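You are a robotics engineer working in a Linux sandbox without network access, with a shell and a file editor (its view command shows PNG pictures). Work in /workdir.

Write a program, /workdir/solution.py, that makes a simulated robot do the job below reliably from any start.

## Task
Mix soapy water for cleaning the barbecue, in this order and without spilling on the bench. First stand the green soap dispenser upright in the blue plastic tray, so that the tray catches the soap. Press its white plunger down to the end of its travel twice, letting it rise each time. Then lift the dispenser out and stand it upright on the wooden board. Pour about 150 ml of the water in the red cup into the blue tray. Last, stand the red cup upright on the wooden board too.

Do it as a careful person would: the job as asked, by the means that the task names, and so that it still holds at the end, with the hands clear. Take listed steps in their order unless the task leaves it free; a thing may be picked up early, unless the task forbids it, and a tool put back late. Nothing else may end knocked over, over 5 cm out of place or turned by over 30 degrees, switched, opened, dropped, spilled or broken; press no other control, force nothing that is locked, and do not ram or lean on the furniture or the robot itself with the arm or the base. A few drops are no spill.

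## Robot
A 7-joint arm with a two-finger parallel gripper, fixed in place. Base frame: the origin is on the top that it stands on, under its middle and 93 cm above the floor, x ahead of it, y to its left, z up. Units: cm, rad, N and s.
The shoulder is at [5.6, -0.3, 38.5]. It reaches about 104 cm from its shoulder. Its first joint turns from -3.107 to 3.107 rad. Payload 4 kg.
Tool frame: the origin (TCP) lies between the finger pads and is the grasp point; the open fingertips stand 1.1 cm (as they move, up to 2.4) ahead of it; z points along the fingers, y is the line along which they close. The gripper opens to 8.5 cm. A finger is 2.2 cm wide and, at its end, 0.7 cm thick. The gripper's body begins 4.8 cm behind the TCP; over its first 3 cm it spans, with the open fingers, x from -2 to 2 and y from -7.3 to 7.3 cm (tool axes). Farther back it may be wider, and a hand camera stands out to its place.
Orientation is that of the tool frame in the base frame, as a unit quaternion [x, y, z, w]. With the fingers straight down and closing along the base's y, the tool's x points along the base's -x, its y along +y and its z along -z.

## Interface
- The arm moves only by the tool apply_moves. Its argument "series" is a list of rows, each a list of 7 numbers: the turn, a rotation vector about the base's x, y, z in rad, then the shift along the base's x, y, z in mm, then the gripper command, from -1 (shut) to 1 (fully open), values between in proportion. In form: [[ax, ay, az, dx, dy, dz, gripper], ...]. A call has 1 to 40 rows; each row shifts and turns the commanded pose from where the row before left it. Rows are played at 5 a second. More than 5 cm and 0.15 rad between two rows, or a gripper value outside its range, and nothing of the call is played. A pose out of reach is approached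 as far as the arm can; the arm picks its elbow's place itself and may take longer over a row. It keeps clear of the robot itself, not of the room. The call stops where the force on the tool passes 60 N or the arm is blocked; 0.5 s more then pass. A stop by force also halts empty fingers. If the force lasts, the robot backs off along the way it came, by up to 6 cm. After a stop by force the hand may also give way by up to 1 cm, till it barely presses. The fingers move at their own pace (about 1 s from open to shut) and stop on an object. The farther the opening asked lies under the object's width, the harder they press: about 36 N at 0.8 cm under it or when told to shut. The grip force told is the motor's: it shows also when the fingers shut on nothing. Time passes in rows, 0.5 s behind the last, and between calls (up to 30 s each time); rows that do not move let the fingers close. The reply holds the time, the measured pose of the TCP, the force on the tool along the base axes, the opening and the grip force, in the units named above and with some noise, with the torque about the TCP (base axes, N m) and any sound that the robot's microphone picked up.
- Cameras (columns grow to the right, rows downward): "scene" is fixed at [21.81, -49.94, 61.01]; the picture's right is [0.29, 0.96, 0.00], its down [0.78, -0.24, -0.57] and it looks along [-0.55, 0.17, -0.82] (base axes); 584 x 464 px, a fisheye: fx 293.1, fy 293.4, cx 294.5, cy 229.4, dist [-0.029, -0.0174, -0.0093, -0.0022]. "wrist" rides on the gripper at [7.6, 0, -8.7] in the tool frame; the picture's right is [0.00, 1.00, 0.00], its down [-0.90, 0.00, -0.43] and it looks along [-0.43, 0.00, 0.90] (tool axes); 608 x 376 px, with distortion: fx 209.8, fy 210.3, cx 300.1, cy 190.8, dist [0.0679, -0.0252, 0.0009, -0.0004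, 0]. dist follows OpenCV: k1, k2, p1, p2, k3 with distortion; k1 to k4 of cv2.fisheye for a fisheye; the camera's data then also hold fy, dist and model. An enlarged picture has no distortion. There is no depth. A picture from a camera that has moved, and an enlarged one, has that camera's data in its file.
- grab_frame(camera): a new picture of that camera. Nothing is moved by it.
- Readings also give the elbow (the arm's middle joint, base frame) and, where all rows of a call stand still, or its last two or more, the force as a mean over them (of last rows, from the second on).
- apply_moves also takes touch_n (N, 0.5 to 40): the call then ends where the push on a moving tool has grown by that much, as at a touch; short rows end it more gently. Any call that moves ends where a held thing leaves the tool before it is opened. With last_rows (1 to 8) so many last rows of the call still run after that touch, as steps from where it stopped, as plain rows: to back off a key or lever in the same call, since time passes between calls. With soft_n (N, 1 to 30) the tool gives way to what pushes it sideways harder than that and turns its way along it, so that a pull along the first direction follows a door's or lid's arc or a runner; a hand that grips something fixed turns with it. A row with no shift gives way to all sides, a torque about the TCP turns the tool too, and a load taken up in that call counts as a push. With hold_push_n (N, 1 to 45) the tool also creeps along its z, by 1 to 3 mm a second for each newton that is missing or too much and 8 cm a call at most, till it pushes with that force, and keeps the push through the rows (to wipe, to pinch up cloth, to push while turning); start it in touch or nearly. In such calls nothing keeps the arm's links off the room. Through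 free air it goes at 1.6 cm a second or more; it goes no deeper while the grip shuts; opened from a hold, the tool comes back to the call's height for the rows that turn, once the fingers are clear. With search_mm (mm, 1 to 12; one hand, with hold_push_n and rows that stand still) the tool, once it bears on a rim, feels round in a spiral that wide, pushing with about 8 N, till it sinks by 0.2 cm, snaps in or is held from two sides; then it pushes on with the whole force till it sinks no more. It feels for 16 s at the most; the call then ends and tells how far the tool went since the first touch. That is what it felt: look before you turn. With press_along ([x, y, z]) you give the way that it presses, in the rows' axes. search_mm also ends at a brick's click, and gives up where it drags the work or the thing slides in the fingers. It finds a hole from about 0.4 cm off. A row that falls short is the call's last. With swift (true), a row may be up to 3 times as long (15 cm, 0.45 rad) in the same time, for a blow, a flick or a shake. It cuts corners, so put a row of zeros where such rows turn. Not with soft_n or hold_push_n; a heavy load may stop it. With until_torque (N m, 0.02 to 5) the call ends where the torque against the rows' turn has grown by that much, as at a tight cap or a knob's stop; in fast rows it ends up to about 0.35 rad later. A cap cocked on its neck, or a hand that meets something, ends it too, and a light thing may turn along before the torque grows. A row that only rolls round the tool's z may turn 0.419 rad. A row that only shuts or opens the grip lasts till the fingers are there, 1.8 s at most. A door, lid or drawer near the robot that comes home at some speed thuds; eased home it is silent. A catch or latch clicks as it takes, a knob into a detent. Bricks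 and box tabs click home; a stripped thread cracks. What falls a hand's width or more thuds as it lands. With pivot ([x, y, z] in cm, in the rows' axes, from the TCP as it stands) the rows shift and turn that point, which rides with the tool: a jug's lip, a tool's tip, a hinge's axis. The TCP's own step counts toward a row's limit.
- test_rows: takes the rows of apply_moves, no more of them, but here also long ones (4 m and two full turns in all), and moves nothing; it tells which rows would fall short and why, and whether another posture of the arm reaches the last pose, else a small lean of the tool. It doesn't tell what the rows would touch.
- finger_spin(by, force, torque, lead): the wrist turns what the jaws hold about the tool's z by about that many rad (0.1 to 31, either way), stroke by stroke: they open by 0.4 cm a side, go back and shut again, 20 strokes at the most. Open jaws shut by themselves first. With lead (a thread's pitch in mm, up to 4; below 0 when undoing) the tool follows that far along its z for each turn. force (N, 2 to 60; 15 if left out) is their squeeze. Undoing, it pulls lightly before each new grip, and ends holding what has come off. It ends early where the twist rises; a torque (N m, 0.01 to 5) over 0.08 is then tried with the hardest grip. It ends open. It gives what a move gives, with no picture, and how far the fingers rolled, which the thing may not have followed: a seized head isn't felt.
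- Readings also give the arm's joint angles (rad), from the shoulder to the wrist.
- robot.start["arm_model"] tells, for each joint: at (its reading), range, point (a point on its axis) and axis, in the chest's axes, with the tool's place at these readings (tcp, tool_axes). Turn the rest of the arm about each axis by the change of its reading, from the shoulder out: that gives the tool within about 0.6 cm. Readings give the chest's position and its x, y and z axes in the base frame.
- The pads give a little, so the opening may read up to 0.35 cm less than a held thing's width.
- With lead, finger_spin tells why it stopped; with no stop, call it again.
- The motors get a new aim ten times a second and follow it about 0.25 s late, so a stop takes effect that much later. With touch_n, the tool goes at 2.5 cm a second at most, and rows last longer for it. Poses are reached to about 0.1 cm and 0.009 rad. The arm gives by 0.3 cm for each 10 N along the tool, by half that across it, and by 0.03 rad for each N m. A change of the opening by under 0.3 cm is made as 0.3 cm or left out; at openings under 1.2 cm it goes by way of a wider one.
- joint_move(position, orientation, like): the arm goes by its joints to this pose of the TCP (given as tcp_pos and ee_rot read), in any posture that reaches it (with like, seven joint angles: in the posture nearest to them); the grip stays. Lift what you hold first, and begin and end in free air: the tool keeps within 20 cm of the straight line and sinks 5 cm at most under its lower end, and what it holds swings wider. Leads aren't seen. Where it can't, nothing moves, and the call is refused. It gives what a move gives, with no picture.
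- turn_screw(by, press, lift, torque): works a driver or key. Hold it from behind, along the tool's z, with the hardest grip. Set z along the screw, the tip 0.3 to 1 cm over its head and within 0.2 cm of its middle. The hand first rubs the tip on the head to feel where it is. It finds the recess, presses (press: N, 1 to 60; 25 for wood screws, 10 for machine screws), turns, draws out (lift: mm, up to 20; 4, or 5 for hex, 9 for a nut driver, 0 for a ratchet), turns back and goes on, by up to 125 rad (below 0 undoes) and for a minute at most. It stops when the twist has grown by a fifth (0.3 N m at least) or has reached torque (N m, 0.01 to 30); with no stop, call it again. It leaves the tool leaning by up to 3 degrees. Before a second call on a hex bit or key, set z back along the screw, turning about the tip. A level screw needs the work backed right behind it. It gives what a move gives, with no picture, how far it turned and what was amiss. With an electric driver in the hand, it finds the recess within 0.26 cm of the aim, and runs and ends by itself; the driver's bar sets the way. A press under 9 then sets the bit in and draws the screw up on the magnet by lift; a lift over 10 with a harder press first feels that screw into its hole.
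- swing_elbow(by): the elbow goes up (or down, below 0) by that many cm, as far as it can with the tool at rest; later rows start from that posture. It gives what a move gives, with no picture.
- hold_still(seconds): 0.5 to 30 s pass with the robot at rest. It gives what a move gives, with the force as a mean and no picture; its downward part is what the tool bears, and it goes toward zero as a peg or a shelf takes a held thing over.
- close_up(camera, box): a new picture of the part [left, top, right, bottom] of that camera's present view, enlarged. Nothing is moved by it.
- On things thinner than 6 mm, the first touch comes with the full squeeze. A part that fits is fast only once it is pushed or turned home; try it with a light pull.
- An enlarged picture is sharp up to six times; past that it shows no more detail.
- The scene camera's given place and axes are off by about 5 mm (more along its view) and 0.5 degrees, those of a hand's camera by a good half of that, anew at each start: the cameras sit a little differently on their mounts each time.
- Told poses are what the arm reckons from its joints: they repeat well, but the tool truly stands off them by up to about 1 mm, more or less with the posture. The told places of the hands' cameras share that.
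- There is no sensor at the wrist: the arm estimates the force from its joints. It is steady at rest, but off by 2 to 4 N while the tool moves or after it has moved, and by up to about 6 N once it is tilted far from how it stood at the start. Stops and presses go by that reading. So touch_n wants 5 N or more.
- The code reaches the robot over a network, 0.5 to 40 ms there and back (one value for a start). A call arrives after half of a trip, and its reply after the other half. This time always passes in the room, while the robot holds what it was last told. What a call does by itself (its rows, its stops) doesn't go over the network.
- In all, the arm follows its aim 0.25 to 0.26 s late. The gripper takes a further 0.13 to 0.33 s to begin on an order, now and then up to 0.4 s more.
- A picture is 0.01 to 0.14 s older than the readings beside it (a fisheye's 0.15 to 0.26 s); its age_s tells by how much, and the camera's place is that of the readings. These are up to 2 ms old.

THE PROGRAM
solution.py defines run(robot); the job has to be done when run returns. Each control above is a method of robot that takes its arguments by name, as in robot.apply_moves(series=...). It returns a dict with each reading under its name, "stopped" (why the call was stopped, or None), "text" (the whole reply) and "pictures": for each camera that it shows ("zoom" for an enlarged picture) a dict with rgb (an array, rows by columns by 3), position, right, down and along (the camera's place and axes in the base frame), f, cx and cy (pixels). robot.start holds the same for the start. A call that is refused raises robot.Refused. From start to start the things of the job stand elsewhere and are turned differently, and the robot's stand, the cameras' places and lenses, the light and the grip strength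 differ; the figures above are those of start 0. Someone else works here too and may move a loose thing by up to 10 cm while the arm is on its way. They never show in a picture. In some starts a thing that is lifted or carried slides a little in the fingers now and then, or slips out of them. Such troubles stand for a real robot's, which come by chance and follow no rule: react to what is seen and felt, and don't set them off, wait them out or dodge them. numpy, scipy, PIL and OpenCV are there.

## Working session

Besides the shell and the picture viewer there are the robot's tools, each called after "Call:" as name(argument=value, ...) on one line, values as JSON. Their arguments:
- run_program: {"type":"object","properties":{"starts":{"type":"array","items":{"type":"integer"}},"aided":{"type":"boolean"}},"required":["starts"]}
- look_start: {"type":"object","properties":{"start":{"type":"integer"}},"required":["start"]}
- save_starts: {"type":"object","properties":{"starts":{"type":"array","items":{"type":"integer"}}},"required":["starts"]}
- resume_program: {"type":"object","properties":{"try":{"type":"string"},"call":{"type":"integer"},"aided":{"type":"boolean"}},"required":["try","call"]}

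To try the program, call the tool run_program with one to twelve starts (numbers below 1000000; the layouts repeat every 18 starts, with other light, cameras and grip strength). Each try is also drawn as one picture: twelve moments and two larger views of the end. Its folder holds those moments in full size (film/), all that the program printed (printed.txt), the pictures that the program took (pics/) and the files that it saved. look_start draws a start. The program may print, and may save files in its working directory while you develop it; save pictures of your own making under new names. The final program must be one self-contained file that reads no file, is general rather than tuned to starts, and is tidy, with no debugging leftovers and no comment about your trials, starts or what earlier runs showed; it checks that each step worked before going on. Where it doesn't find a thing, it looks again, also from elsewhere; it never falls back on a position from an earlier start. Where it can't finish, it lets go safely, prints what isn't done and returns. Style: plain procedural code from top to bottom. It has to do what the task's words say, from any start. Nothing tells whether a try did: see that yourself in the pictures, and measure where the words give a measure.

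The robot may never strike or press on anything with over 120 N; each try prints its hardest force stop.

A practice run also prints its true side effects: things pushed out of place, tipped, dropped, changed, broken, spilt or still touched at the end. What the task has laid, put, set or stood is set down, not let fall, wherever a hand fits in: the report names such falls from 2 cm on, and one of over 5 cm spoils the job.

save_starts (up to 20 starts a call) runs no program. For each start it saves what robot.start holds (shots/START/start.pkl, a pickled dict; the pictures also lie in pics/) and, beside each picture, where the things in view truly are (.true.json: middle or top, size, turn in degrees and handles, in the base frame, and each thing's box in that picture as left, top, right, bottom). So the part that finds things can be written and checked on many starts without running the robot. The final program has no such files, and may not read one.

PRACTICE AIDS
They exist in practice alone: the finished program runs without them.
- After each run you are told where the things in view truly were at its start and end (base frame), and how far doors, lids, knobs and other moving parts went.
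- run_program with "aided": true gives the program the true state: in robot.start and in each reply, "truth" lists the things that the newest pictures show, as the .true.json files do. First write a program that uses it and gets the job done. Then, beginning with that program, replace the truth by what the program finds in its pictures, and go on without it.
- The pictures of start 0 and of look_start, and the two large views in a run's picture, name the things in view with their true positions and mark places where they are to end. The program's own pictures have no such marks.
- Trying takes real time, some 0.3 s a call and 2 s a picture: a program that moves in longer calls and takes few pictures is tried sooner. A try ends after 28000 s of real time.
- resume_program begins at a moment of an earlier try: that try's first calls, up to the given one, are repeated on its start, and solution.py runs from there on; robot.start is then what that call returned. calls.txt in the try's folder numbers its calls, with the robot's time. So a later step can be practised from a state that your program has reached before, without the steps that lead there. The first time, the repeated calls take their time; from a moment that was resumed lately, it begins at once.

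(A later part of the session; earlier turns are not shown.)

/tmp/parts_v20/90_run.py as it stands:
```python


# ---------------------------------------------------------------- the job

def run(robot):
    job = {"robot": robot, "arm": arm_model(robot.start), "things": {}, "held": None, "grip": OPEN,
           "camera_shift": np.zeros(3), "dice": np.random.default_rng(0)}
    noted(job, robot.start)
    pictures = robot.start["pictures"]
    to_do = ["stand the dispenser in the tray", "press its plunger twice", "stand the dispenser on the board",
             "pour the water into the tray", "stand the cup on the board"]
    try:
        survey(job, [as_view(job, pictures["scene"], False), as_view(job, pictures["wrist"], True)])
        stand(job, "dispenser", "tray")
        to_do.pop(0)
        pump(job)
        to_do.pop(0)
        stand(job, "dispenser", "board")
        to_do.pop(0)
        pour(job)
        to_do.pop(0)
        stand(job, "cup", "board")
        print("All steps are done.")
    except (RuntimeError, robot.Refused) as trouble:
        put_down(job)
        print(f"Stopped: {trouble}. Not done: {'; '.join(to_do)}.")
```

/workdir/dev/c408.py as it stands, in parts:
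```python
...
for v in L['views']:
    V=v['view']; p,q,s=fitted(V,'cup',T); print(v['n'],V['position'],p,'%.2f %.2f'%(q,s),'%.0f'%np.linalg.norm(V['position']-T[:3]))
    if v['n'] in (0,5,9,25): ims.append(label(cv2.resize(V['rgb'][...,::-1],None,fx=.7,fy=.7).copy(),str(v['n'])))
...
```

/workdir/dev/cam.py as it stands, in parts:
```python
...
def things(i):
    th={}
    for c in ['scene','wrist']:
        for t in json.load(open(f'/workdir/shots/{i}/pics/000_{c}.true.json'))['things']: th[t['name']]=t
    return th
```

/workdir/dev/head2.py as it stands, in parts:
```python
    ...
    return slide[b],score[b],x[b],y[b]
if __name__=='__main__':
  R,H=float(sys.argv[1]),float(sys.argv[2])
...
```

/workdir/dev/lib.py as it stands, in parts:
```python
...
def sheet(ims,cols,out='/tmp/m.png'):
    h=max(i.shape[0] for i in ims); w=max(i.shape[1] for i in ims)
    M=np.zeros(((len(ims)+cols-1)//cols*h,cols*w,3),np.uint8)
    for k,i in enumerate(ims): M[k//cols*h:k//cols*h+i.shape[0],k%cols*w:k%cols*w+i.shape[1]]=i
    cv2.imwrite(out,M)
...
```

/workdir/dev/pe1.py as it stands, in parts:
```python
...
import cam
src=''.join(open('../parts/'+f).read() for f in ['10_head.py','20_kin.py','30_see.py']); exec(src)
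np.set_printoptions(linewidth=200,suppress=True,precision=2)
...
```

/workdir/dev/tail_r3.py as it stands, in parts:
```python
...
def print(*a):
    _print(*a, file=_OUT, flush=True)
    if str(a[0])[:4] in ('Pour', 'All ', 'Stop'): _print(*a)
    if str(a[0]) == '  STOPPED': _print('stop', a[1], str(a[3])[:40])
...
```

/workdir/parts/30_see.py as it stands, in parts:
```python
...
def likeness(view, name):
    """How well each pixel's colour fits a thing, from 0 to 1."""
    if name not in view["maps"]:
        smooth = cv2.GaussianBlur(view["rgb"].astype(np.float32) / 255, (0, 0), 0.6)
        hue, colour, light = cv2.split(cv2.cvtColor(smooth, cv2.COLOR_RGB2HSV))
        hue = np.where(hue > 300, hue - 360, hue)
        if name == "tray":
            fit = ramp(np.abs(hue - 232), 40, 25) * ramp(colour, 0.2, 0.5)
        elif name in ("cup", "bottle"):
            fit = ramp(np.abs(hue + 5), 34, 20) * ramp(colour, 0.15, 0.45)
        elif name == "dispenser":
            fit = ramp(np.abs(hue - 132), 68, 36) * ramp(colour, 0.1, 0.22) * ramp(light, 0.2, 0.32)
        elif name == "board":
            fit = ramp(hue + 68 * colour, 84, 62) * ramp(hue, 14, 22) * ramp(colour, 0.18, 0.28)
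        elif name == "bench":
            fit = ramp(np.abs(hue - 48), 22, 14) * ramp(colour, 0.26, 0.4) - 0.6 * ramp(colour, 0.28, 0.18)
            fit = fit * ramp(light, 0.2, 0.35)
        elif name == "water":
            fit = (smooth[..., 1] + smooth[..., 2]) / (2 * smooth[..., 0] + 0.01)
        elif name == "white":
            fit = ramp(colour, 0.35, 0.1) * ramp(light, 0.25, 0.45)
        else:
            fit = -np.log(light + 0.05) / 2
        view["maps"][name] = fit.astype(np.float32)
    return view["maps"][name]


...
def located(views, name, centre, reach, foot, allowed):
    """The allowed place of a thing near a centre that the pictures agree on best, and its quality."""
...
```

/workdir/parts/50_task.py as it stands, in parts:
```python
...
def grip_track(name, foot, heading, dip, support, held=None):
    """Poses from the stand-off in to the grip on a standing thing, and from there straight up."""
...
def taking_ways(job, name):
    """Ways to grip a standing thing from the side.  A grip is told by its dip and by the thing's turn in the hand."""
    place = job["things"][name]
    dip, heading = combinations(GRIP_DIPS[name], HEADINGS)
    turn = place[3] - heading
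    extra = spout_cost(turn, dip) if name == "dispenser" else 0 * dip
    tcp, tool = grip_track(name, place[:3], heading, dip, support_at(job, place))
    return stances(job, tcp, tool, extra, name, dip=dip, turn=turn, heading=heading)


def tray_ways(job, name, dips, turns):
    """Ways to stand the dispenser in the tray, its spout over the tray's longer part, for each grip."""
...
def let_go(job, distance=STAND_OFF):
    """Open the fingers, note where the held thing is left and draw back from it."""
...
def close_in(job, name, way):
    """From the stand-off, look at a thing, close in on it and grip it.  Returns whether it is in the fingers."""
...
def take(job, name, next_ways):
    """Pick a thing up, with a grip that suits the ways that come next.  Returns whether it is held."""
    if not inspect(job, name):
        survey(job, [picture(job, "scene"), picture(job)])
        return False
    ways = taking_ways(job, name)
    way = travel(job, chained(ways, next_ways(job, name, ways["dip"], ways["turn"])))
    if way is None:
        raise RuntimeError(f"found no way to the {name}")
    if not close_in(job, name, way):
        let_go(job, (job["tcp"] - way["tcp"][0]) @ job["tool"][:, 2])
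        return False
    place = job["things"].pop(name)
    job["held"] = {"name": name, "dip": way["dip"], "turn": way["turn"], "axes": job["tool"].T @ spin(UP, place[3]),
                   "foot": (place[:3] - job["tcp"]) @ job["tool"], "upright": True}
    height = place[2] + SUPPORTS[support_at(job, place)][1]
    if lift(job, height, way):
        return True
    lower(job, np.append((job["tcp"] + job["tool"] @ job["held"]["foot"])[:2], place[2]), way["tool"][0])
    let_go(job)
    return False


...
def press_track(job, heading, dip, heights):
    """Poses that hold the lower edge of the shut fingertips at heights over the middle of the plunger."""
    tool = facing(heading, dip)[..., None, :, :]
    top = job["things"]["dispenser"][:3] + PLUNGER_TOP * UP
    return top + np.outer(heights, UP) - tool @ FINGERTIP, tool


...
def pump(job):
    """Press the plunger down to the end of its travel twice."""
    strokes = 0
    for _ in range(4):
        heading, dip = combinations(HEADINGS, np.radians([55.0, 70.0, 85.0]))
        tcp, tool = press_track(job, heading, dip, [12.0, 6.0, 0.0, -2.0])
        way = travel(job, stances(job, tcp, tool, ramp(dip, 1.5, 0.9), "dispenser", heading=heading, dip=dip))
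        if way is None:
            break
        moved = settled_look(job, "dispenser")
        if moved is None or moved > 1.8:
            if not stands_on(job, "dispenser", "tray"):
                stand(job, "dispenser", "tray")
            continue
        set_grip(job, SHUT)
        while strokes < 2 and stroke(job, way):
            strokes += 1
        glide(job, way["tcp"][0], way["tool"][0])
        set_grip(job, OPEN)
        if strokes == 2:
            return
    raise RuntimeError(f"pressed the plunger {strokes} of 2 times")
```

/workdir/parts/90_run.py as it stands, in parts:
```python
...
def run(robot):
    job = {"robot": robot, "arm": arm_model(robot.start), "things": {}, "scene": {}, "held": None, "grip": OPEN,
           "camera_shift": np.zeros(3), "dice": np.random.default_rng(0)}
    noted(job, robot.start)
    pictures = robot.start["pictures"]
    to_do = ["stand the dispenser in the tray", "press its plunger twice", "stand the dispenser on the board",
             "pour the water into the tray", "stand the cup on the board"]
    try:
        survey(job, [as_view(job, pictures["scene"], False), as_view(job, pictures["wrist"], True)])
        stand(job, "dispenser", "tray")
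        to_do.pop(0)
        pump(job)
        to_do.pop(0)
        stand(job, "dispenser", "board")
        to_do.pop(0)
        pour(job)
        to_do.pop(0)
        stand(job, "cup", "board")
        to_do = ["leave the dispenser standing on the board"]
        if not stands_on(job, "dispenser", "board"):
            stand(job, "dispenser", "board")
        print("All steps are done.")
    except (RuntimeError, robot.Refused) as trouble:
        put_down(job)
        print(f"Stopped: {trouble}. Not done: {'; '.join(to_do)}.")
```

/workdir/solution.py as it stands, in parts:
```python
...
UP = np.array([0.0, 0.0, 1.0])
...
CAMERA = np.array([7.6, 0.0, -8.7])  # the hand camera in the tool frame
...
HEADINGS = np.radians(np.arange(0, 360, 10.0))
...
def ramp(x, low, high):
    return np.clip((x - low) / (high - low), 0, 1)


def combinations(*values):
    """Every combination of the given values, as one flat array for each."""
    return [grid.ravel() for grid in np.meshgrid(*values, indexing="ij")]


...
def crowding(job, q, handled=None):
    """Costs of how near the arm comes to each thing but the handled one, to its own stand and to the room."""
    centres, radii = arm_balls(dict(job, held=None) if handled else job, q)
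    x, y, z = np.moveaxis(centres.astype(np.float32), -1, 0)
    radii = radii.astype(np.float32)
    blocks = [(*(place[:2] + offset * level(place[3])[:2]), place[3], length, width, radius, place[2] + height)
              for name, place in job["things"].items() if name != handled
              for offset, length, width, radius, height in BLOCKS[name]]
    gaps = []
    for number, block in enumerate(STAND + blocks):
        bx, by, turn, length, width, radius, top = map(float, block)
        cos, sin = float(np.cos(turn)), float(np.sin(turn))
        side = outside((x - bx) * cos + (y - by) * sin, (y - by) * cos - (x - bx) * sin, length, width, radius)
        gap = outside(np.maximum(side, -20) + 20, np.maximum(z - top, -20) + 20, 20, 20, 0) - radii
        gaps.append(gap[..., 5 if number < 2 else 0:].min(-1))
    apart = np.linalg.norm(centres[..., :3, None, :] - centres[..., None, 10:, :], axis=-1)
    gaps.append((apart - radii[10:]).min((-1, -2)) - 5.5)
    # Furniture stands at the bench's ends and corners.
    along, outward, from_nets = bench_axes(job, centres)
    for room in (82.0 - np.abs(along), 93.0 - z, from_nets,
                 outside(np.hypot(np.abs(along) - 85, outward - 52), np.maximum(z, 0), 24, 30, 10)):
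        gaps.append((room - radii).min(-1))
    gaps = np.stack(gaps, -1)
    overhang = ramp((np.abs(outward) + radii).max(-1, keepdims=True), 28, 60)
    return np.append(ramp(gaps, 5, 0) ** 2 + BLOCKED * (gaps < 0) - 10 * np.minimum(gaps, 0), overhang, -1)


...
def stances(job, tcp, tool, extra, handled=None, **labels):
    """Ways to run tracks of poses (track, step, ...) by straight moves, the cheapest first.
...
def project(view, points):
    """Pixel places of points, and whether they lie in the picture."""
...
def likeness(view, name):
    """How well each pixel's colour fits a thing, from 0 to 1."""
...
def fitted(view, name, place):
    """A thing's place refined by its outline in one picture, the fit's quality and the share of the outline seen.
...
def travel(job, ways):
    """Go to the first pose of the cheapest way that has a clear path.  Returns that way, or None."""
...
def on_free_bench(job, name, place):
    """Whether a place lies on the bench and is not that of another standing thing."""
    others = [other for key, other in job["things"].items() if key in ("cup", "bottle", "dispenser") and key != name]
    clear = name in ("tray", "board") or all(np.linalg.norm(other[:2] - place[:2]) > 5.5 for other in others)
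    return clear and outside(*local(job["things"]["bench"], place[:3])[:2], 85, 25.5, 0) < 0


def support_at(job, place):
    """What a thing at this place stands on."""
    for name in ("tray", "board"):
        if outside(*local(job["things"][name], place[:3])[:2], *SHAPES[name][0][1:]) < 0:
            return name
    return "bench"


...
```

Call:
run_program(starts=[1056,1057,1058,1059,1060,1061,1062,1063,1064,1065,1066,1067])

```text
start 1056: the program ran to its end; ended at 369 s after 241 calls; force stops 0; side effects: none; picture: runs/044_start1056/film.png
truly, at the start (base frame, cm): dish soap dispenser middle [98.8, 14.6, 6.6], turned 11.0 degrees; blue plastic tray middle [68.8, 10.6, 2.8], turned -91.0 degrees; dish soap pump middle [99.0, 13.4, 16.5], slid to -0.0 (shut 0.0, open 1.3); wooden board middle [34.0, -3.0, 1.1], turned 56.0 degrees; plastic cup middle [104.2, -9.8, 5.0], turned -20.0 degrees
truly, at the end (base frame, cm): dish soap dispenser middle [27.6, -11.9, 8.8], turned -76.0 degrees; blue plastic tray middle [68.8, 10.6, 2.8], turned -92.0 degrees; dish soap pump middle [26.4, -12.2, 18.7], slid to -0.0 (shut 0.0, open 1.3); wooden board middle [34.0, -3.0, 1.1], turned 56.0 degrees; plastic cup middle [40.2, 6.2, 7.2], turned 100.0 degrees
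truly, parts that move: dish soap pump slides from 0 (shut) to 13 (open) mm: -0 at the start, -0 to 13 on the way, -0 at the end
Poured about 154 of 201 ml.
All steps are done.

start 1057: the program ran to its end; ended at 383 s after 257 calls; force stops 0; side effects: none; picture: runs/044_start1057/film.png
truly, at the start (base frame, cm): dish soap dispenser middle [95.8, 15.3, 6.6], turned 31.0 degrees; blue plastic tray middle [76.9, 3.9, 2.8], turned 127.0 degrees; dish soap pump middle [96.4, 14.2, 16.5], slid to -0.0 (shut 0.0, open 1.3); wooden board middle [31.0, -1.1, 1.1], turned 108.0 degrees; plastic cup middle [99.4, -7.2, 5.0], turned 27.0 degrees
truly, at the end (base frame, cm): dish soap dispenser middle [34.6, -11.3, 8.8], turned -43.0 degrees; blue plastic tray middle [76.9, 3.9, 2.8], turned 127.0 degrees; dish soap pump middle [33.7, -12.2, 18.7], slid to -0.0 (shut 0.0, open 1.3); wooden board middle [31.0, -1.1, 1.1], turned 108.0 degrees; plastic cup middle [27.8, 9.1, 7.2], turned -163.0 degrees
truly, parts that move: dish soap pump slides from 0 (shut) to 13 (open) mm: -0 at the start, -0 to 13 on the way, -0 at the end
Poured about 155 of 208 ml.
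All steps are done.

start 1058: the program ran to its end; ended at 351 s after 223 calls; force stops 0; side effects: none; picture: runs/044_start1058/film.png
truly, at the start (base frame, cm): dish soap dispenser middle [20.2, 34.2, 6.6], turned -167.0 degrees; blue plastic tray middle [28.9, 13.7, 2.8], turned -175.0 degrees; dish soap pump middle [19.9, 35.4, 16.5], slid to -0.0 (shut 0.0, open 1.3); wooden board middle [3.2, -36.3, 1.1], turned 111.0 degrees; plastic cup middle [18.5, 45.7, 5.0], turned 62.0 degrees
truly, at the end (base frame, cm): dish soap dispenser middle [-1.3, -26.7, 8.8], turned -68.0 degrees; blue plastic tray middle [29.1, 12.4, 2.8], turned -171.0 degrees; dish soap pump middle [-2.4, -27.2, 18.7], slid to -0.0 (shut 0.0, open 1.3); wooden board middle [3.2, -36.3, 1.1], turned 111.0 degrees; plastic cup middle [4.9, -41.4, 7.2], turned -127.0 degrees
truly, parts that move: dish soap pump slides from 0 (shut) to 13 (open) mm: -0 at the start, -0 to 13 on the way, -0 at the end
Poured about 150 of 202 ml.
All steps are done.

start 1059: the program ran to its end; ended at 275 s after 186 calls; force stops 0; side effects: none; picture: runs/044_start1059/film.png
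truly, at the start (base frame, cm): dish soap dispenser middle [58.3, 44.3, 6.6], turned 2.0 degrees; blue plastic tray middle [35.0, 43.9, 2.8], turned -141.0 degrees; dish soap pump middle [58.4, 43.1, 16.5], slid to -0.0 (shut 0.0, open 1.3); wooden board middle [35.5, 7.9, 1.1], turned -139.0 degrees; plastic cup middle [63.5, 55.7, 5.0], turned 73.0 degrees
truly, at the end (base frame, cm): dish soap dispenser middle [31.4, 4.2, 8.8], turned -37.0 degrees; blue plastic tray middle [35.0, 43.9, 2.8], turned -142.0 degrees; dish soap pump middle [30.6, 3.2, 18.7], slid to -0.0 (shut 0.0, open 1.3); wooden board middle [35.5, 7.9, 1.1], turned -139.0 degrees; plastic cup middle [44.1, 15.1, 7.2], turned 14.0 degrees
truly, parts that move: dish soap pump slides from 0 (shut) to 13 (open) mm: -0 at the start, -0 to 13 on the way, -0 at the end
Poured about 144 of 208 ml.
All steps are done.

start 1060: the program ran to its end; ended at 246 s after 180 calls; force stops 0; side effects: none; picture: runs/044_start1060/film.png
truly, at the start (base frame, cm): dish soap dispenser middle [46.2, -18.0, 6.6], turned -17.0 degrees; blue plastic tray middle [49.8, -41.8, 2.8], turned 126.0 degrees; dish soap pump middle [45.8, -19.2, 16.5], slid to -0.0 (shut 0.0, open 1.3); wooden board middle [76.9, -69.3, 1.1], turned 161.0 degrees; plastic cup middle [25.7, -21.3, 5.0], turned -45.0 degrees; washing-up liquid middle [23.3, 12.0, 11.3], turned 45.0 degrees
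truly, at the end (base frame, cm): dish soap dispenser middle [48.0, -39.4, 7.0], turned 26.0 degrees; blue plastic tray middle [49.8, -41.8, 2.8], turned 126.0 degrees; dish soap pump middle [48.5, -40.5, 16.9], slid to -0.0 (shut 0.0, open 1.3); wooden board middle [76.9, -69.3, 1.1], turned 161.0 degrees; plastic cup middle [25.7, -21.3, 5.0], turned -45.0 degrees
truly, parts that move: dish soap pump slides from 0 (shut) to 13 (open) mm: -0 at the start, -0 to -0 on the way, -0 at the end
Stopped: pressed the plunger 0 of 2 times. Not done: press its plunger twice; stand the dispenser on the board; pour the water into the tray; stand the cup on the board.

start 1061: the program ran to its end; ended at 518 s after 338 calls; force stops 0; side effects: none; picture: runs/044_start1061/film.png
truly, at the start (base frame, cm): dish soap dispenser middle [90.1, 2.2, 6.6], turned 119.0 degrees; blue plastic tray middle [55.3, 10.4, 2.8], turned -179.0 degrees; dish soap pump middle [91.2, 2.8, 16.5], slid to -0.0 (shut 0.0, open 1.3); wooden board middle [27.8, -10.5, 1.1], turned -80.0 degrees; plastic cup middle [95.5, -13.7, 5.0], turned 130.0 degrees
truly, at the end (base frame, cm): dish soap dispenser middle [25.6, 0.1, 8.8], turned 113.0 degrees; blue plastic tray middle [55.3, 10.4, 2.8], turned -179.0 degrees; dish soap pump middle [26.7, 0.6, 18.7], slid to -0.0 (shut 0.0, open 1.3); wooden board middle [27.8, -10.5, 1.1], turned -80.0 degrees; plastic cup middle [29.3, -15.9, 7.2], turned 2.0 degrees
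truly, parts that move: dish soap pump slides from 0 (shut) to 13 (open) mm: -0 at the start, -0 to 13 on the way, -0 at the end
Poured about 155 of 201 ml.
All steps are done.

start 1062: the program ran to its end; ended at 389 s after 269 calls; force stops 0; side effects: none; picture: runs/044_start1062/film.png
truly, at the start (base frame, cm): dish soap dispenser middle [5.4, 32.6, 6.6], turned -31.0 degrees; blue plastic tray middle [25.7, -12.6, 2.8], turned -171.0 degrees; dish soap pump middle [4.8, 31.5, 16.5], slid to -0.0 (shut 0.0, open 1.3); wooden board middle [18.2, -54.5, 1.1], turned -151.0 degrees; plastic cup middle [16.7, 28.0, 5.0], turned 10.0 degrees
truly, at the end (base frame, cm): dish soap dispenser middle [28.1, -49.5, 8.8], turned 164.0 degrees; blue plastic tray middle [25.7, -12.6, 2.8], turned -171.0 degrees; dish soap pump middle [28.4, -48.3, 18.7], slid to -0.0 (shut 0.0, open 1.3); wooden board middle [18.2, -54.5, 1.1], turned -151.0 degrees; plastic cup middle [13.7, -56.9, 7.2], turned -160.0 degrees
truly, parts that move: dish soap pump slides from 0 (shut) to 13 (open) mm: -0 at the start, -0 to 13 on the way, -0 at the end; top bench drawer slides from 0 (shut) to 330 (open) mm: 0 at the start, 0 to 0 on the way, 0 at the end
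Poured about 153 of 200 ml.
All steps are done.

start 1063: the program ran to its end; ended at 297 s after 193 calls; force stops 0; side effects: none; picture: runs/044_start1063/film.png
truly, at the start (base frame, cm): dish soap dispenser middle [21.1, 31.6, 6.6], turned 127.0 degrees; blue plastic tray middle [25.2, 53.4, 2.8], turned -124.0 degrees; dish soap pump middle [22.1, 32.4, 16.5], slid to -0.0 (shut 0.0, open 1.3); wooden board middle [64.8, 69.2, 1.1], turned 18.0 degrees; plastic cup middle [5.1, 36.8, 5.0], turned 118.0 degrees
truly, at the end (base frame, cm): dish soap dispenser middle [66.5, 63.8, 8.8], turned 77.0 degrees; blue plastic tray middle [25.3, 53.4, 2.8], turned -124.0 degrees; dish soap pump middle [67.7, 63.5, 18.7], slid to -0.0 (shut 0.0, open 1.3); wooden board middle [64.8, 69.2, 1.1], turned 18.0 degrees; plastic cup middle [52.7, 71.0, 7.2], turned -35.0 degrees
truly, parts that move: dish soap pump slides from 0 (shut) to 13 (open) mm: -0 at the start, -0 to 13 on the way, -0 at the end; top bench drawer slides from 0 (shut) to 330 (open) mm: 0 at the start, 0 to 0 on the way, 0 at the end
Poured about 152 of 198 ml.
All steps are done.

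start 1064: the program ran to its end; ended at 311 s after 207 calls; force stops 0; side effects: none; picture: runs/044_start1064/film.png
truly, at the start (base frame, cm): dish soap dispenser middle [28.8, -34.6, 6.6], turned -128.0 degrees; blue plastic tray middle [49.1, -39.0, 2.8], turned 62.0 degrees; dish soap pump middle [27.8, -33.8, 16.5], slid to -0.0 (shut 0.0, open 1.3); wooden board middle [72.8, -65.4, 1.1], turned -51.0 degrees; plastic cup middle [27.2, -13.0, 5.0], turned 14.0 degrees
truly, at the end (base frame, cm): dish soap dispenser middle [70.7, -53.5, 8.8], turned 48.0 degrees; blue plastic tray middle [49.2, -39.0, 2.8], turned 62.0 degrees; dish soap pump middle [71.6, -54.4, 18.7], slid to -0.0 (shut 0.0, open 1.3); wooden board middle [72.8, -65.4, 1.1], turned -51.0 degrees; plastic cup middle [62.1, -60.4, 7.2], turned -46.0 degrees
truly, parts that move: dish soap pump slides from 0 (shut) to 13 (open) mm: -0 at the start, -0 to 13 on the way, -0 at the end
Poured about 156 of 200 ml.
All steps are done.

start 1065: the program ran to its end; ended at 286 s after 195 calls; force stops 0; side effects: none; picture: runs/044_start1065/film.png
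truly, at the start (base frame, cm): dish soap dispenser middle [32.7, 12.1, 6.6], turned 105.0 degrees; blue plastic tray middle [58.2, 8.8, 2.8], turned -153.0 degrees; dish soap pump middle [33.9, 12.4, 16.5], slid to -0.0 (shut 0.0, open 1.3); wooden board middle [102.3, 8.3, 1.1], turned -78.0 degrees; plastic cup middle [15.0, 31.7, 5.0], turned -56.0 degrees; washing-up liquid middle [5.0, 32.3, 11.3], turned 90.0 degrees
truly, at the end (base frame, cm): dish soap dispenser middle [96.7, 12.7, 8.8], turned 135.0 degrees; blue plastic tray middle [58.2, 8.8, 2.8], turned -153.0 degrees; dish soap pump middle [97.6, 13.6, 18.7], slid to -0.0 (shut 0.0, open 1.3); wooden board middle [102.3, 8.3, 1.1], turned -78.0 degrees; plastic cup middle [99.2, -3.4, 7.2], turned 142.0 degrees
truly, parts that move: dish soap pump slides from 0 (shut) to 13 (open) mm: -0 at the start, -0 to 13 on the way, -0 at the end; top bench drawer slides from 0 (shut) to 330 (open) mm: 0 at the start, 0 to 0 on the way, 0 at the end
Poured about 149 of 202 ml.
All steps are done.

start 1066: the program ran to its end; ended at 387 s after 254 calls; force stops 0; side effects: none; picture: runs/044_start1066/film.png
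truly, at the start (base frame, cm): dish soap dispenser middle [24.2, 18.8, 6.6], turned -44.0 degrees; blue plastic tray middle [28.1, 53.3, 2.8], turned -38.0 degrees; dish soap pump middle [23.3, 17.9, 16.5], slid to -0.0 (shut 0.0, open 1.3); wooden board middle [57.6, 72.7, 1.1], turned -88.0 degrees; plastic cup middle [20.0, 40.0, 5.0], turned -8.0 degrees
truly, at the end (base frame, cm): dish soap dispenser middle [57.9, 62.1, 8.8], turned 58.0 degrees; blue plastic tray middle [28.1, 53.4, 2.8], turned -38.0 degrees; dish soap pump middle [58.9, 61.4, 18.7], slid to -0.0 (shut 0.0, open 1.3); wooden board middle [57.6, 72.7, 1.1], turned -88.0 degrees; plastic cup middle [51.6, 78.2, 7.2], turned -138.0 degrees
truly, parts that move: dish soap pump slides from 0 (shut) to 13 (open) mm: -0 at the start, -0 to 13 on the way, -0 at the end; top bench drawer slides from 0 (shut) to 330 (open) mm: 0 at the start, 0 to 0 on the way, 0 at the end
Poured about 151 of 204 ml.
All steps are done.

start 1067: the program ran to its end; ended at 374 s after 247 calls; force stops 0; side effects: none; picture: runs/044_start1067/film.png
truly, at the start (base frame, cm): dish soap dispenser middle [46.4, 30.5, 6.6], turned -164.0 degrees; blue plastic tray middle [25.5, 46.9, 2.8], turned 128.0 degrees; dish soap pump middle [46.0, 31.7, 16.5], slid to -0.0 (shut 0.0, open 1.3); wooden board middle [54.4, 69.1, 1.1], turned 94.0 degrees; plastic cup middle [4.9, 45.9, 5.0], turned 33.0 degrees
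truly, at the end (base frame, cm): dish soap dispenser middle [55.2, 57.4, 8.8], turned 100.0 degrees; blue plastic tray middle [25.5, 46.9, 2.8], turned 128.0 degrees; dish soap pump middle [56.4, 57.6, 18.7], slid to -0.0 (shut 0.0, open 1.3); wooden board middle [54.4, 69.1, 1.1], turned 94.0 degrees; plastic cup middle [48.2, 74.3, 7.2], turned -97.0 degrees
truly, parts that move: dish soap pump slides from 0 (shut) to 13 (open) mm: -0 at the start, -0 to 13 on the way, -0 at the end
Poured about 144 of 207 ml.
All steps are done.
```

```bash
cd /workdir && for s in 1060 1061; do echo "== $s"; awk '{k=$4; if(k==p){n++} else {if(p!="")printf "%s%s@%d ", substr(p,1,1), (n>1?n:""), t; p=k;n=1;t=$2}} END{print ""}' runs/044_start$s/calls.txt | cut -c1-1700; done
cat > dev/sheet.py <<'E'
import os,cv2,json,sys,numpy as np
run,a,b=sys.argv[1],float(sys.argv[2]),float(sys.argv[3])
d=f'/workdir/runs/{run}'
calls=[l.split() for l in open(d+'/calls.txt')]
g=[(int(c[0]),float(c[1])) for c in calls if c[3] in('grab_frame','close_up')]
fs=sorted(f for f in os.listdir(d+'/pics') if f.endswith('.png') and not f.startswith('000'))
ims=[]
for (n,t),f in zip(g,fs):
    if a<=t<=b:
        im=cv2.resize(cv2.imread(d+'/pics/'+f),(400,260)); cv2.putText(im,f'{n} {t:.0f}s {f[:3]}',(4,18),0,0.6,(0,0,255),2); ims.append(im)
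ims=ims[:20]
while len(ims)%4: ims.append(0*ims[0])
cv2.imwrite('/workdir/dev/sheet.png',np.vstack([np.hstack(ims[i:i+4]) for i in range(0,len(ims),4)]))
E
python dev/sheet.py 044_start1060 95 250
```

```text
== 1060
j5@1 g@8 j3@11 g@14 j2@16 g@17 j2@19 g@20 j@22 g@23 j2@29 g@31 h@32 g@32 j6@34 g@43 j13@46 g@67 h@69 g@69 a@72 g@72 a3@75 g2@79 j8@82 g2@92 a5@92 j2@105 g@107 h@108 g@108 h@109 g@109 h@111 g@111 j2@113 g@115 j@116 g@116 h@117 g@117 j@119 g@119 j@120 g@120 j@121 g@121 j@123 g@123 j@124 g@124 j@125 g@125 j2@128 g@129 j11@131 g@149 h@150 g@150 j5@152 g@159 j@161 g@161 j5@163 g@170 j11@172 g@189 h@191 g@191 h@192 g@192 j2@195 g@196 h@197 g@197 a@201 g@201 a3@204 g2@209 j8@211 g2@219 a5@220 j2@233 g@235 j6@237 
== 1061
j3@2 g@5 j4@7 g@12 j4@14 g@20 j2@22 g@23 j@28 g@28 j4@31 g@36 a@39 g@39 a3@43 g2@46 j4@49 a2@54 j4@58 g@62 j8@64 g@77 j7@79 g@90 j2@95 g@97 j2@99 g@101 h@102 g@102 a2@104 j2@106 g@108 j6@110 g@119 j4@122 g@128 j@131 g@131 j7@133 g@144 a@146 g@146 a3@150 g2@154 a4@155 g@161 a2@163 j4@167 g@173 j6@175 g@184 j8@185 g@198 j2@203 g@204 j2@207 g@209 a@211 g@211 a3@215 g2@219 j3@221 a2@225 j2@229 g@230 j7@232 g@242 j7@244 g@255 j@258 g@258 j6@261 g@270 a@273 g@273 a3@276 g2@280 j9@283 g2@292 a5@293 j6@306 g@314 j@315 g@315 a2@318 h@321 a6@325 h@334 a@335 h@336 a6@339 h@349 a2@350 j@354 g@354 j11@356 g@375 a@377 g@377 a3@381 g2@385 j7@388 g2@397 a5@398 j10@408 g@424 j4@426 g@431 j3@434 g@437 a@440 g@440 a3@443 g2@447 j7@450 g@457 h@459 g@459 c@459 a2@461 h@472 a@476 h@478 g@478 c@478 g@479 j10@480 g2@492 a5@493 j@503 g@503 h@504 g@504 j7@507 
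```

View /workdir/dev/sheet.png

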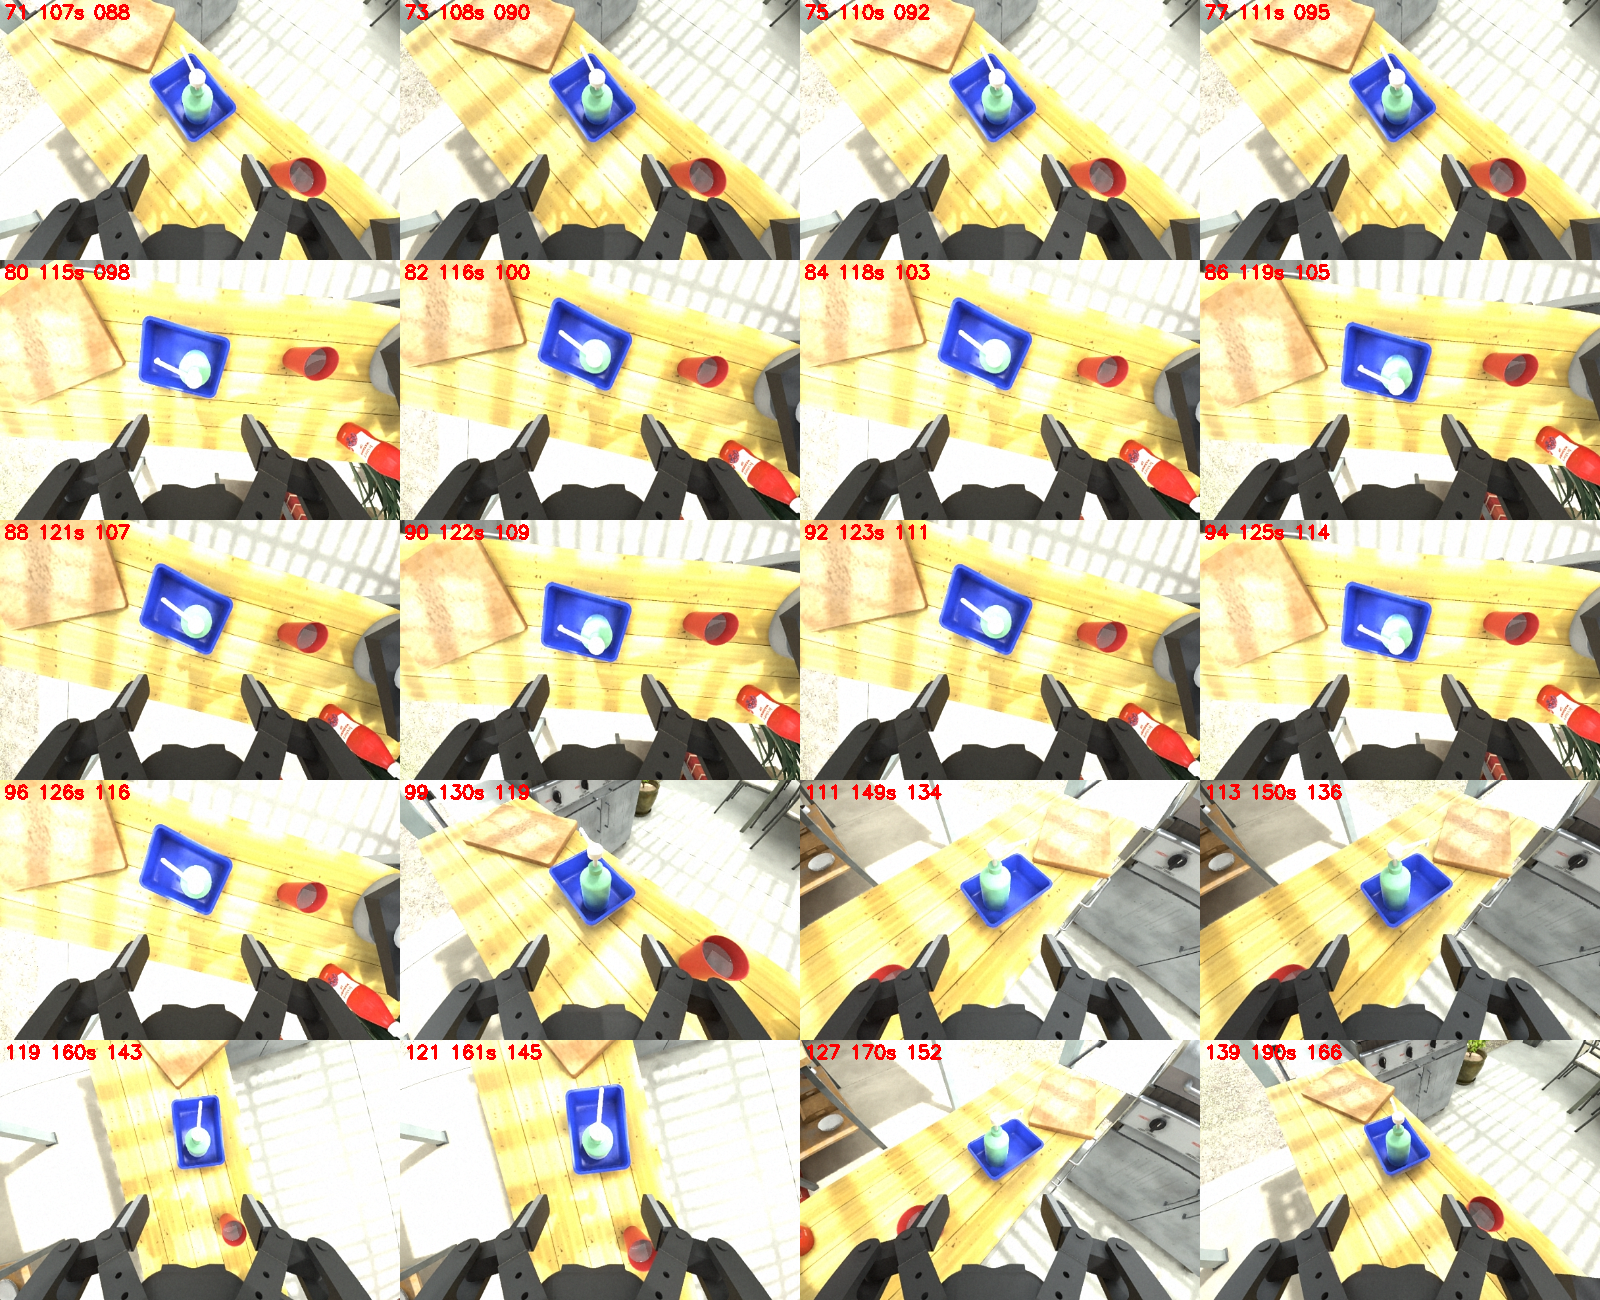

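```bash
cd /workdir && cat > dev/over.py <<'E'
import os,cv2,json,sys,numpy as np
sys.path.insert(0,'/workdir')
from solution import *
import solution as S
def load(run,k):
    d=f'/workdir/runs/{run}/pics/{k}_wrist'
    j=json.load(open(d+'.json')); v={a:(np.array(b,float) if isinstance(b,list) else b) for a,b in j.items()}
    v['rgb']=cv2.imread(d+'.png')[...,::-1].copy(); v['maps']={}; v['balls']=(np.zeros((0,3)),np.zeros(0)); return v
KS=['088','098','100','105','107','109','119','134','143','145']
if __name__=='__main__':
    true=np.array([48.0,-39.4,0.4,0]); ims=[];ms=[]
    for k in KS:
        v=load('044_start1060',k); p,q,s=fitted(v,'dispenser',true); print(k,np.round(p[:2]-true[:2],2),'%.2f %.2f'%(q,s))
        u,w,_=project(v,true[:3]+9*UP); u,w=int(u),int(w)
        ims.append(cv2.resize(v['rgb'][w-45:w+45,u-45:u+45,::-1],(300,300),interpolation=0))
        ms.append(cv2.resize(np.repeat((255*likeness(v,'dispenser')[w-45:w+45,u-45:u+45,None]).astype(np.uint8),3,2),(300,300),interpolation=0))
        if k=='107': print(v['rgb'][w,u-30:u+30:3].tolist())
    cv2.imwrite('/workdir/dev/over.png',np.vstack([np.hstack(ims[:5]),np.hstack(ms[:5]),np.hstack(ims[5:]),np.hstack(ms[5:])]))
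E
OMP_NUM_THREADS=1 python dev/over.py; ls dev | tr '\n' ' '; ls shots | wc -l
```

```text
088 [0.71 2.08] 0.45 1.00
098 [0.28 0.43] 0.26 1.00
100 [0.32 0.54] 0.51 1.00
105 [0.24 0.34] 0.35 1.00
107 [0.26 0.49] 0.53 1.00
[[86, 108, 248], [82, 102, 237], [117, 151, 230], [201, 250, 225], [245, 255, 252], [255, 255, 255], [255, 255, 255], [255, 255, 255], [252, 253, 252], [250, 251, 252], [253, 252, 252], [252, 251, 252], [254, 255, 255], [237, 252, 253], [232, 255, 255], [229, 255, 255], [220, 255, 248], [216, 255, 239], [81, 109, 163], [63, 78, 170]]
109 [0.26 0.34] 0.34 1.00
119 [0.32 0.56] 0.49 1.00
134 [0.21 0.86] 0.57 1.00
143 [0.32 0.94] 0.27 1.00
145 [0.21 0.96] 0.30 1.00
BENCH.pkl TH.pkl b1.py b2.py base.py boxed.py bt1.py bt2.py bt3.py bt4.py bt5.py bt6.py c303.py c306.py c408.py cal_pour.py cam.py collect_held.py cs1.py cs2.py cs3.py cup1024.png dbg.sh ducktest.py ed.py fake.py final_a.py final_b.py final_c.py fing.py head1.png head1.py head2.py head3.py held_s.pkl ih1.py ih2.py ih3.py inhand.py kin.py lean2.py lib.py low1051.png lv1.py lv2.py mast.py mont.py netgap.py nets.py nets2.py nets3.py netstart.py odd.sh only_survey.py over.png over.py pe1.py pl1.py ref.py reg.py rw.py rw2.py sc1.py sc2.py sheet.png sheet.py slips.py slips038.png steep.py sv.py t1.py t10.py t11.py t12.py t2.py t3.py t4.py t5.py t6.py t7.py t8.py t9.py tail.py tail_r1.py tail_r2.py tail_r3.py topple.py touch.pkl tq.py tr1.py tr2.py upr.py wv.py zm.py 138
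```

View /workdir/dev/over.png

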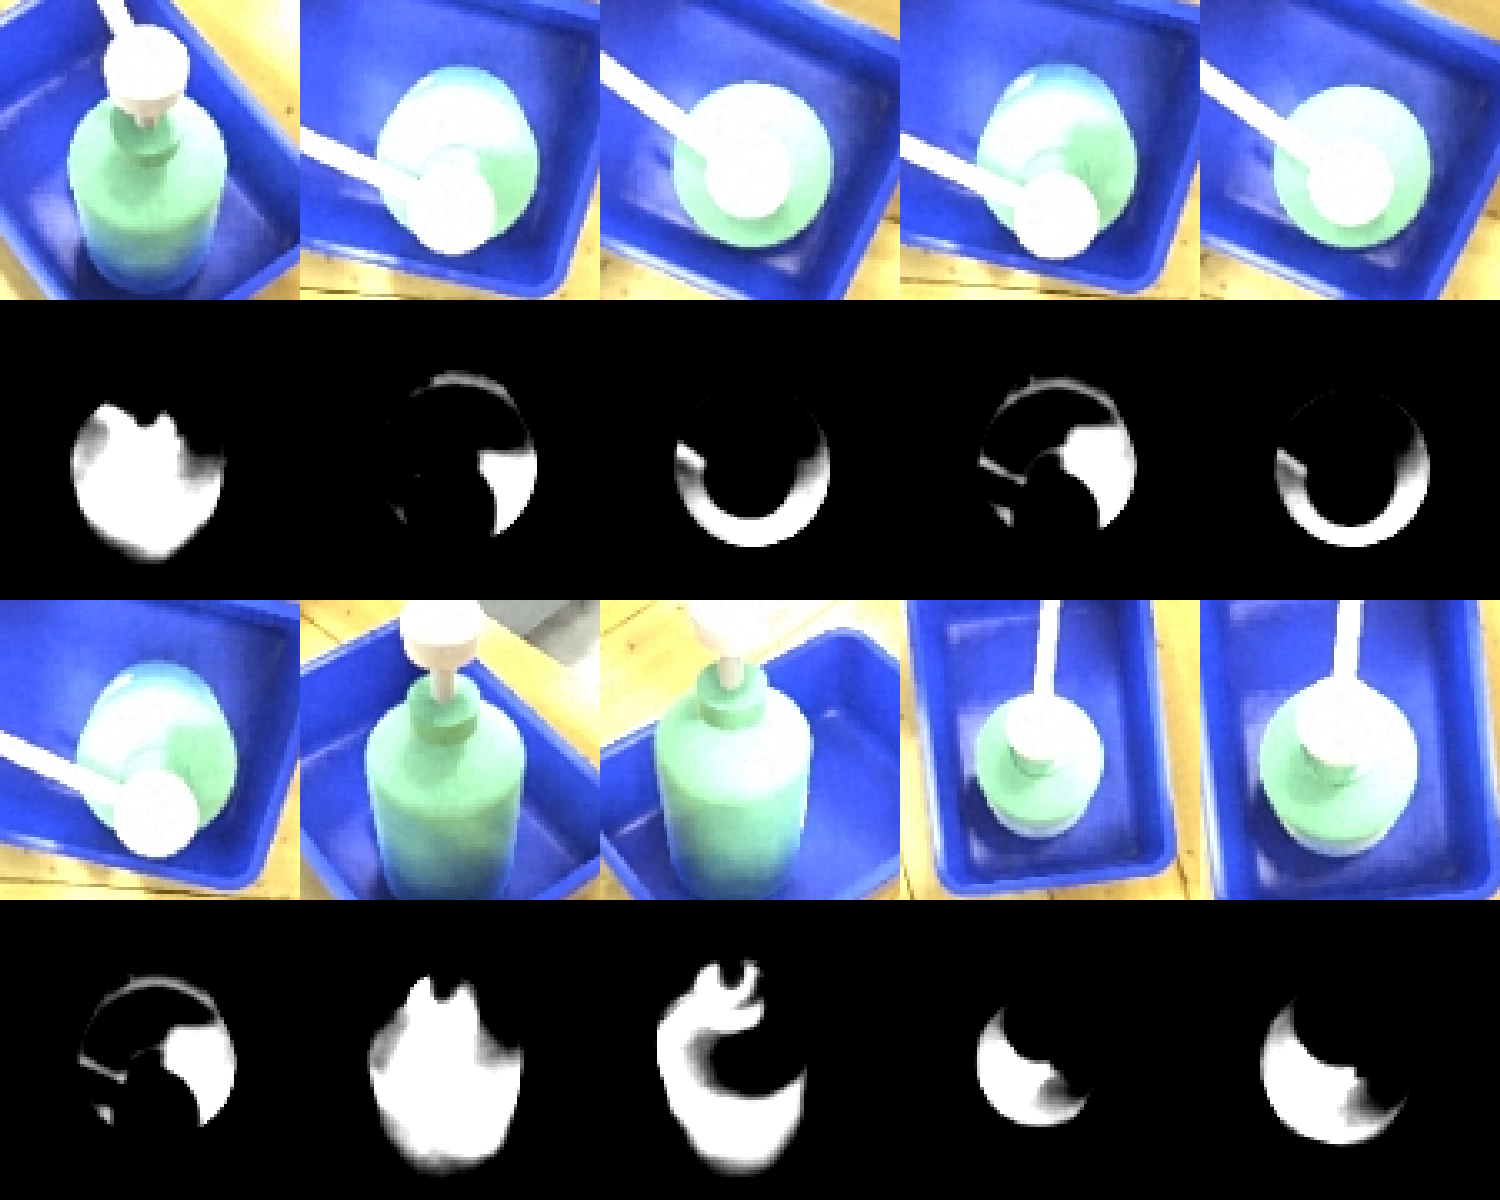

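```bash
cd /workdir && cat > dev/over2.py <<'E'
import pickle,glob,numpy as np,cv2,sys
sys.path.insert(0,'/workdir'); sys.path.insert(0,'/workdir/dev')
from solution import *
import over
def newmap(view):
    old=likeness(dict(view,maps={}),'dispenser')
    s=cv2.GaussianBlur(view["rgb"].astype(np.float32)/255,(0,0),0.6)
    r,g,b=cv2.split(s)
    return np.maximum(old,ramp(g,0.93,0.98)*ramp(g-r,0.02,0.07)*ramp(g-b,-0.06,-0.02)).astype(np.float32)
def both(view,place):
    a=fitted(dict(view,maps={}),'dispenser',place); b=fitted(dict(view,maps={'dispenser':newmap(view)}),'dispenser',place); return a,b
true=np.array([48.0,-39.4,0.4,0])
for k in over.KS:
    a,b=both(over.load('044_start1060',k),true); print(k,np.round(a[0][:2]-true[:2],2),'%.2f'%a[1],'->',np.round(b[0][:2]-true[:2],2),'%.2f'%b[1])
R=[];F=[]
for f in sorted(glob.glob('/workdir/runs/*/log.pkl')):
    run=f.split('/')[3]
    if run[:3]<'026': continue
    V=pickle.load(open(f,'rb'))['views']; fp=0
    for v,nx in zip(V,V[1:]):
        if v.get('wanted')=='dispenser' and 'dispenser' in nx['things']:
            a,b=both(v['view'],nx['things']['dispenser']); R.append((run,v['n'],a[1],b[1],np.linalg.norm(a[0][:2]-b[0][:2])))
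    for v in V[:8]:
        m=newmap(v['view'])-likeness(dict(v['view'],maps={}),'dispenser'); fp=max(fp,m.sum())
    F.append((round(float(fp)),run))
A=np.array([r[2:] for r in R]); print(len(A),'old q pct',np.percentile(A[:,0],[1,5,25,50]).round(2),'new',np.percentile(A[:,1],[1,5,25,50]).round(2))
print('worse',[(r[0],r[1],round(r[2],2),round(r[3],2)) for r in R if r[3]<r[2]-0.04][:15])
print('shifted',[(r[0],r[1],round(r[2],2),round(r[3],2),round(r[4],2)) for r in R if r[4]>0.3][:20])
print('added px',sorted(F)[::-1][:12])
E
OMP_NUM_THREADS=1 python dev/over2.py 2>&1 | sed 's/np.float64//g; s/np.float32//g'
```

```text
088 [0.71 2.08] 0.45 -> [0.43 1.2 ] 0.63
098 [0.28 0.43] 0.26 -> [0.21 0.43] 0.44
100 [0.32 0.54] 0.51 -> [0.32 0.54] 0.68
105 [0.24 0.34] 0.35 -> [0.17 0.36] 0.51
107 [0.26 0.49] 0.53 -> [0.32 0.54] 0.77
109 [0.26 0.34] 0.34 -> [0.17 0.36] 0.52
119 [0.32 0.56] 0.49 -> [0.39 0.94] 0.75
134 [0.21 0.86] 0.57 -> [0.43 0.9 ] 0.65
143 [0.32 0.94] 0.27 -> [0.39 0.94] 0.42
145 [0.21 0.96] 0.30 -> [0.3 0.9] 0.42
549 old q pct [0.4  0.57 0.74 0.89] new [0.4  0.61 0.75 0.9 ]
worse []
shifted [('034_start1017', 166, (0.51), (0.51), (0.52))]
added px [(2230, '029_start315'), (1959, '037_start484'), (1505, '037_start54'), (901, '031_start413'), (881, '040_start1051'), (788, '037_start104'), (662, '031_start401'), (653, '026_start305'), (632, '030_start379'), (595, '029_start313'), (551, '031_start398'), (532, '026_start306')]
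```

```bash
cd /workdir && python - <<'E'
def sub(p,a,b):
    p='parts/'+p; s=open(p).read()
    assert s.count(a)==1,a
    open(p,'w').write(s.replace(a,b))
sub('30_see.py','''ramp(colour, 0.1, 0.22) * ramp(light, 0.2, 0.32)
''','''ramp(colour, 0.1, 0.22) * ramp(light, 0.2, 0.32)
            # In full sun its green is cut off at the top of the scale, and only a slight lack of red is left.
            red, green, blue = cv2.split(smooth)
            sunlit = ramp(green, 0.93, 0.98) * ramp(green - red, 0.02, 0.07) * ramp(green - blue, -0.06, -0.02)
            fit = np.maximum(fit, sunlit)
''')
sub('50_task.py','''    tcp, tool = grip_track(name, place[:3], heading, dip, support_at(job, place))
    return stances(job, tcp, tool, extra, name, dip=dip, turn=turn, heading=heading)
''','''    tcp, tool = grip_track(name, place[:3], heading, dip, support_at(job, place))
    for stand_off in job["misses"]:
        extra = extra + 1.5 * ramp(np.linalg.norm(tcp[:, 0] - stand_off, axis=1), 8, 2)
    return stances(job, tcp, tool, extra, name, dip=dip, turn=turn, heading=heading)
''')
sub('50_task.py','''    if not close_in(job, name, way):
        let_go(job, (job["tcp"] - way["tcp"][0]) @ job["tool"][:, 2])
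        return False
''','''    if not close_in(job, name, way):
        job["misses"].append(way["tcp"][0])
        let_go(job, (job["tcp"] - way["tcp"][0]) @ job["tool"][:, 2])
        return False
    job["misses"].clear()
''')
sub('50_task.py','''    """Ways to grip a standing thing from the side.  A grip is told by its dip and by the thing's turn in the hand."""
''','''    """Ways to grip a standing thing from the side, preferably not from where it was just missed.

    A grip is told by its dip and by the thing's turn in the hand.
    """
''')
sub('50_task.py','''    strokes = 0
    for _ in range(4):
        heading, dip = combinations(HEADINGS, np.radians([55.0, 70.0, 85.0]))
        tcp, tool = press_track(job, heading, dip, [12.0, 6.0, 0.0, -2.0])
        way = travel(job, stances(job, tcp, tool, ramp(dip, 1.5, 0.9), "dispenser", heading=heading, dip=dip))
        if way is None:
            break
        moved''','''    heading, dip = combinations(HEADINGS, np.radians([55.0, 70.0, 85.0]))
    strokes, extra = 0, ramp(dip, 1.5, 0.9)
    for _ in range(6):
        tcp, tool = press_track(job, heading, dip, [12.0, 6.0, 0.0, -2.0])
        way = travel(job, stances(job, tcp, tool, extra, "dispenser", heading=heading, dip=dip))
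        if way is None:
            break
        # If another try is needed, it is made with the camera elsewhere.
        extra = extra + 2 * ramp(np.linalg.norm((tool[:, 0] - way["tool"][0]) @ CAMERA, axis=1), 9, 3)
        moved''')
sub('90_run.py','''           "camera_shift": np.zeros(3), "dice"''','''           "misses": [], "camera_shift": np.zeros(3), "dice"''')
E
./build.sh; awk 'length>120{print FILENAME": "FNR}' solution.py
cat > dev/over3.py <<'E'
import pickle,numpy as np,cv2,sys
sys.path.insert(0,'/workdir'); sys.path.insert(0,'/workdir/dev')
import solution as N, final_c as O
ims=[]
for run in ['029_start315','037_start484','037_start54','031_start413','040_start1051','037_start104','031_start401','026_start305']:
    V=pickle.load(open(f'/workdir/runs/{run}/log.pkl','rb'))['views']
    k=next(i for i,v in enumerate(V) if 'cup' in v['things']); things=V[k]['things']; out=[]
    for S in (O,N):
        views=[dict(v['view'],maps={}) for v in V[:k]]; job={'things':{a:b for a,b in things.items() if a in('bench','tray','board')}}
        p,q=S.located(views,'dispenser',things['bench'],84,0.0,lambda p:S.on_free_bench(job,'dispenser',p))
        p2,q2=S.located(views,'dispenser',things['bench'],84,0.0,lambda x:S.on_free_bench(job,'dispenser',x) and np.linalg.norm(x[:2]-p[:2])>10)
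        out.append('%s q%.2f false %.2f'%(np.round(p[:2],1),q,q2))
    print(run,k,*out)
    d=[N.likeness(dict(v['view'],maps={}),'dispenser')-O.likeness(dict(v['view'],maps={}),'dispenser') for v in V[:8]]
    i=int(np.argmax([x.sum() for x in d])); im=V[i]['view']['rgb'][...,::-1].astype(float); a=d[i][...,None]
    ims.append(cv2.resize((im*(1-a)+a*np.array([255,0,255])).astype(np.uint8),(500,320)))
cv2.imwrite('/workdir/dev/over.png',np.vstack([np.hstack(ims[:3]),np.hstack(ims[3:6])]))
E
OMP_NUM_THREADS=1 python dev/over3.py
```

```text
1489 solution.py
029_start315 6 [ 1.3 34.2] q0.58 false 0.05 [ 1.3 34.1] q0.58 false 0.08
037_start484 7 [ 46.4 -17.8] q0.67 false 0.03 [ 46.4 -17.8] q0.69 false 0.03
037_start54 7 [ 5.2 32.6] q0.77 false 0.04 [ 5.2 32.6] q0.78 false 0.06
031_start413 5 [89.5  2.2] q0.75 false 0.08 [89.6  2.2] q0.79 false 0.07
040_start1051 7 [ 2.3 49. ] q0.89 false 0.02 [ 2.3 49. ] q0.89 false 0.03
037_start104 7 [20.3 34.1] q0.68 false 0.07 [20.3 34.1] q0.69 false 0.07
031_start401 5 [46.1 30.6] q0.65 false 0.00 [46.2 30.5] q0.67 false 0.07
026_start305 5 [90.   2.4] q0.81 false 0.06 [90.1  2.5] q0.85 false 0.06
```

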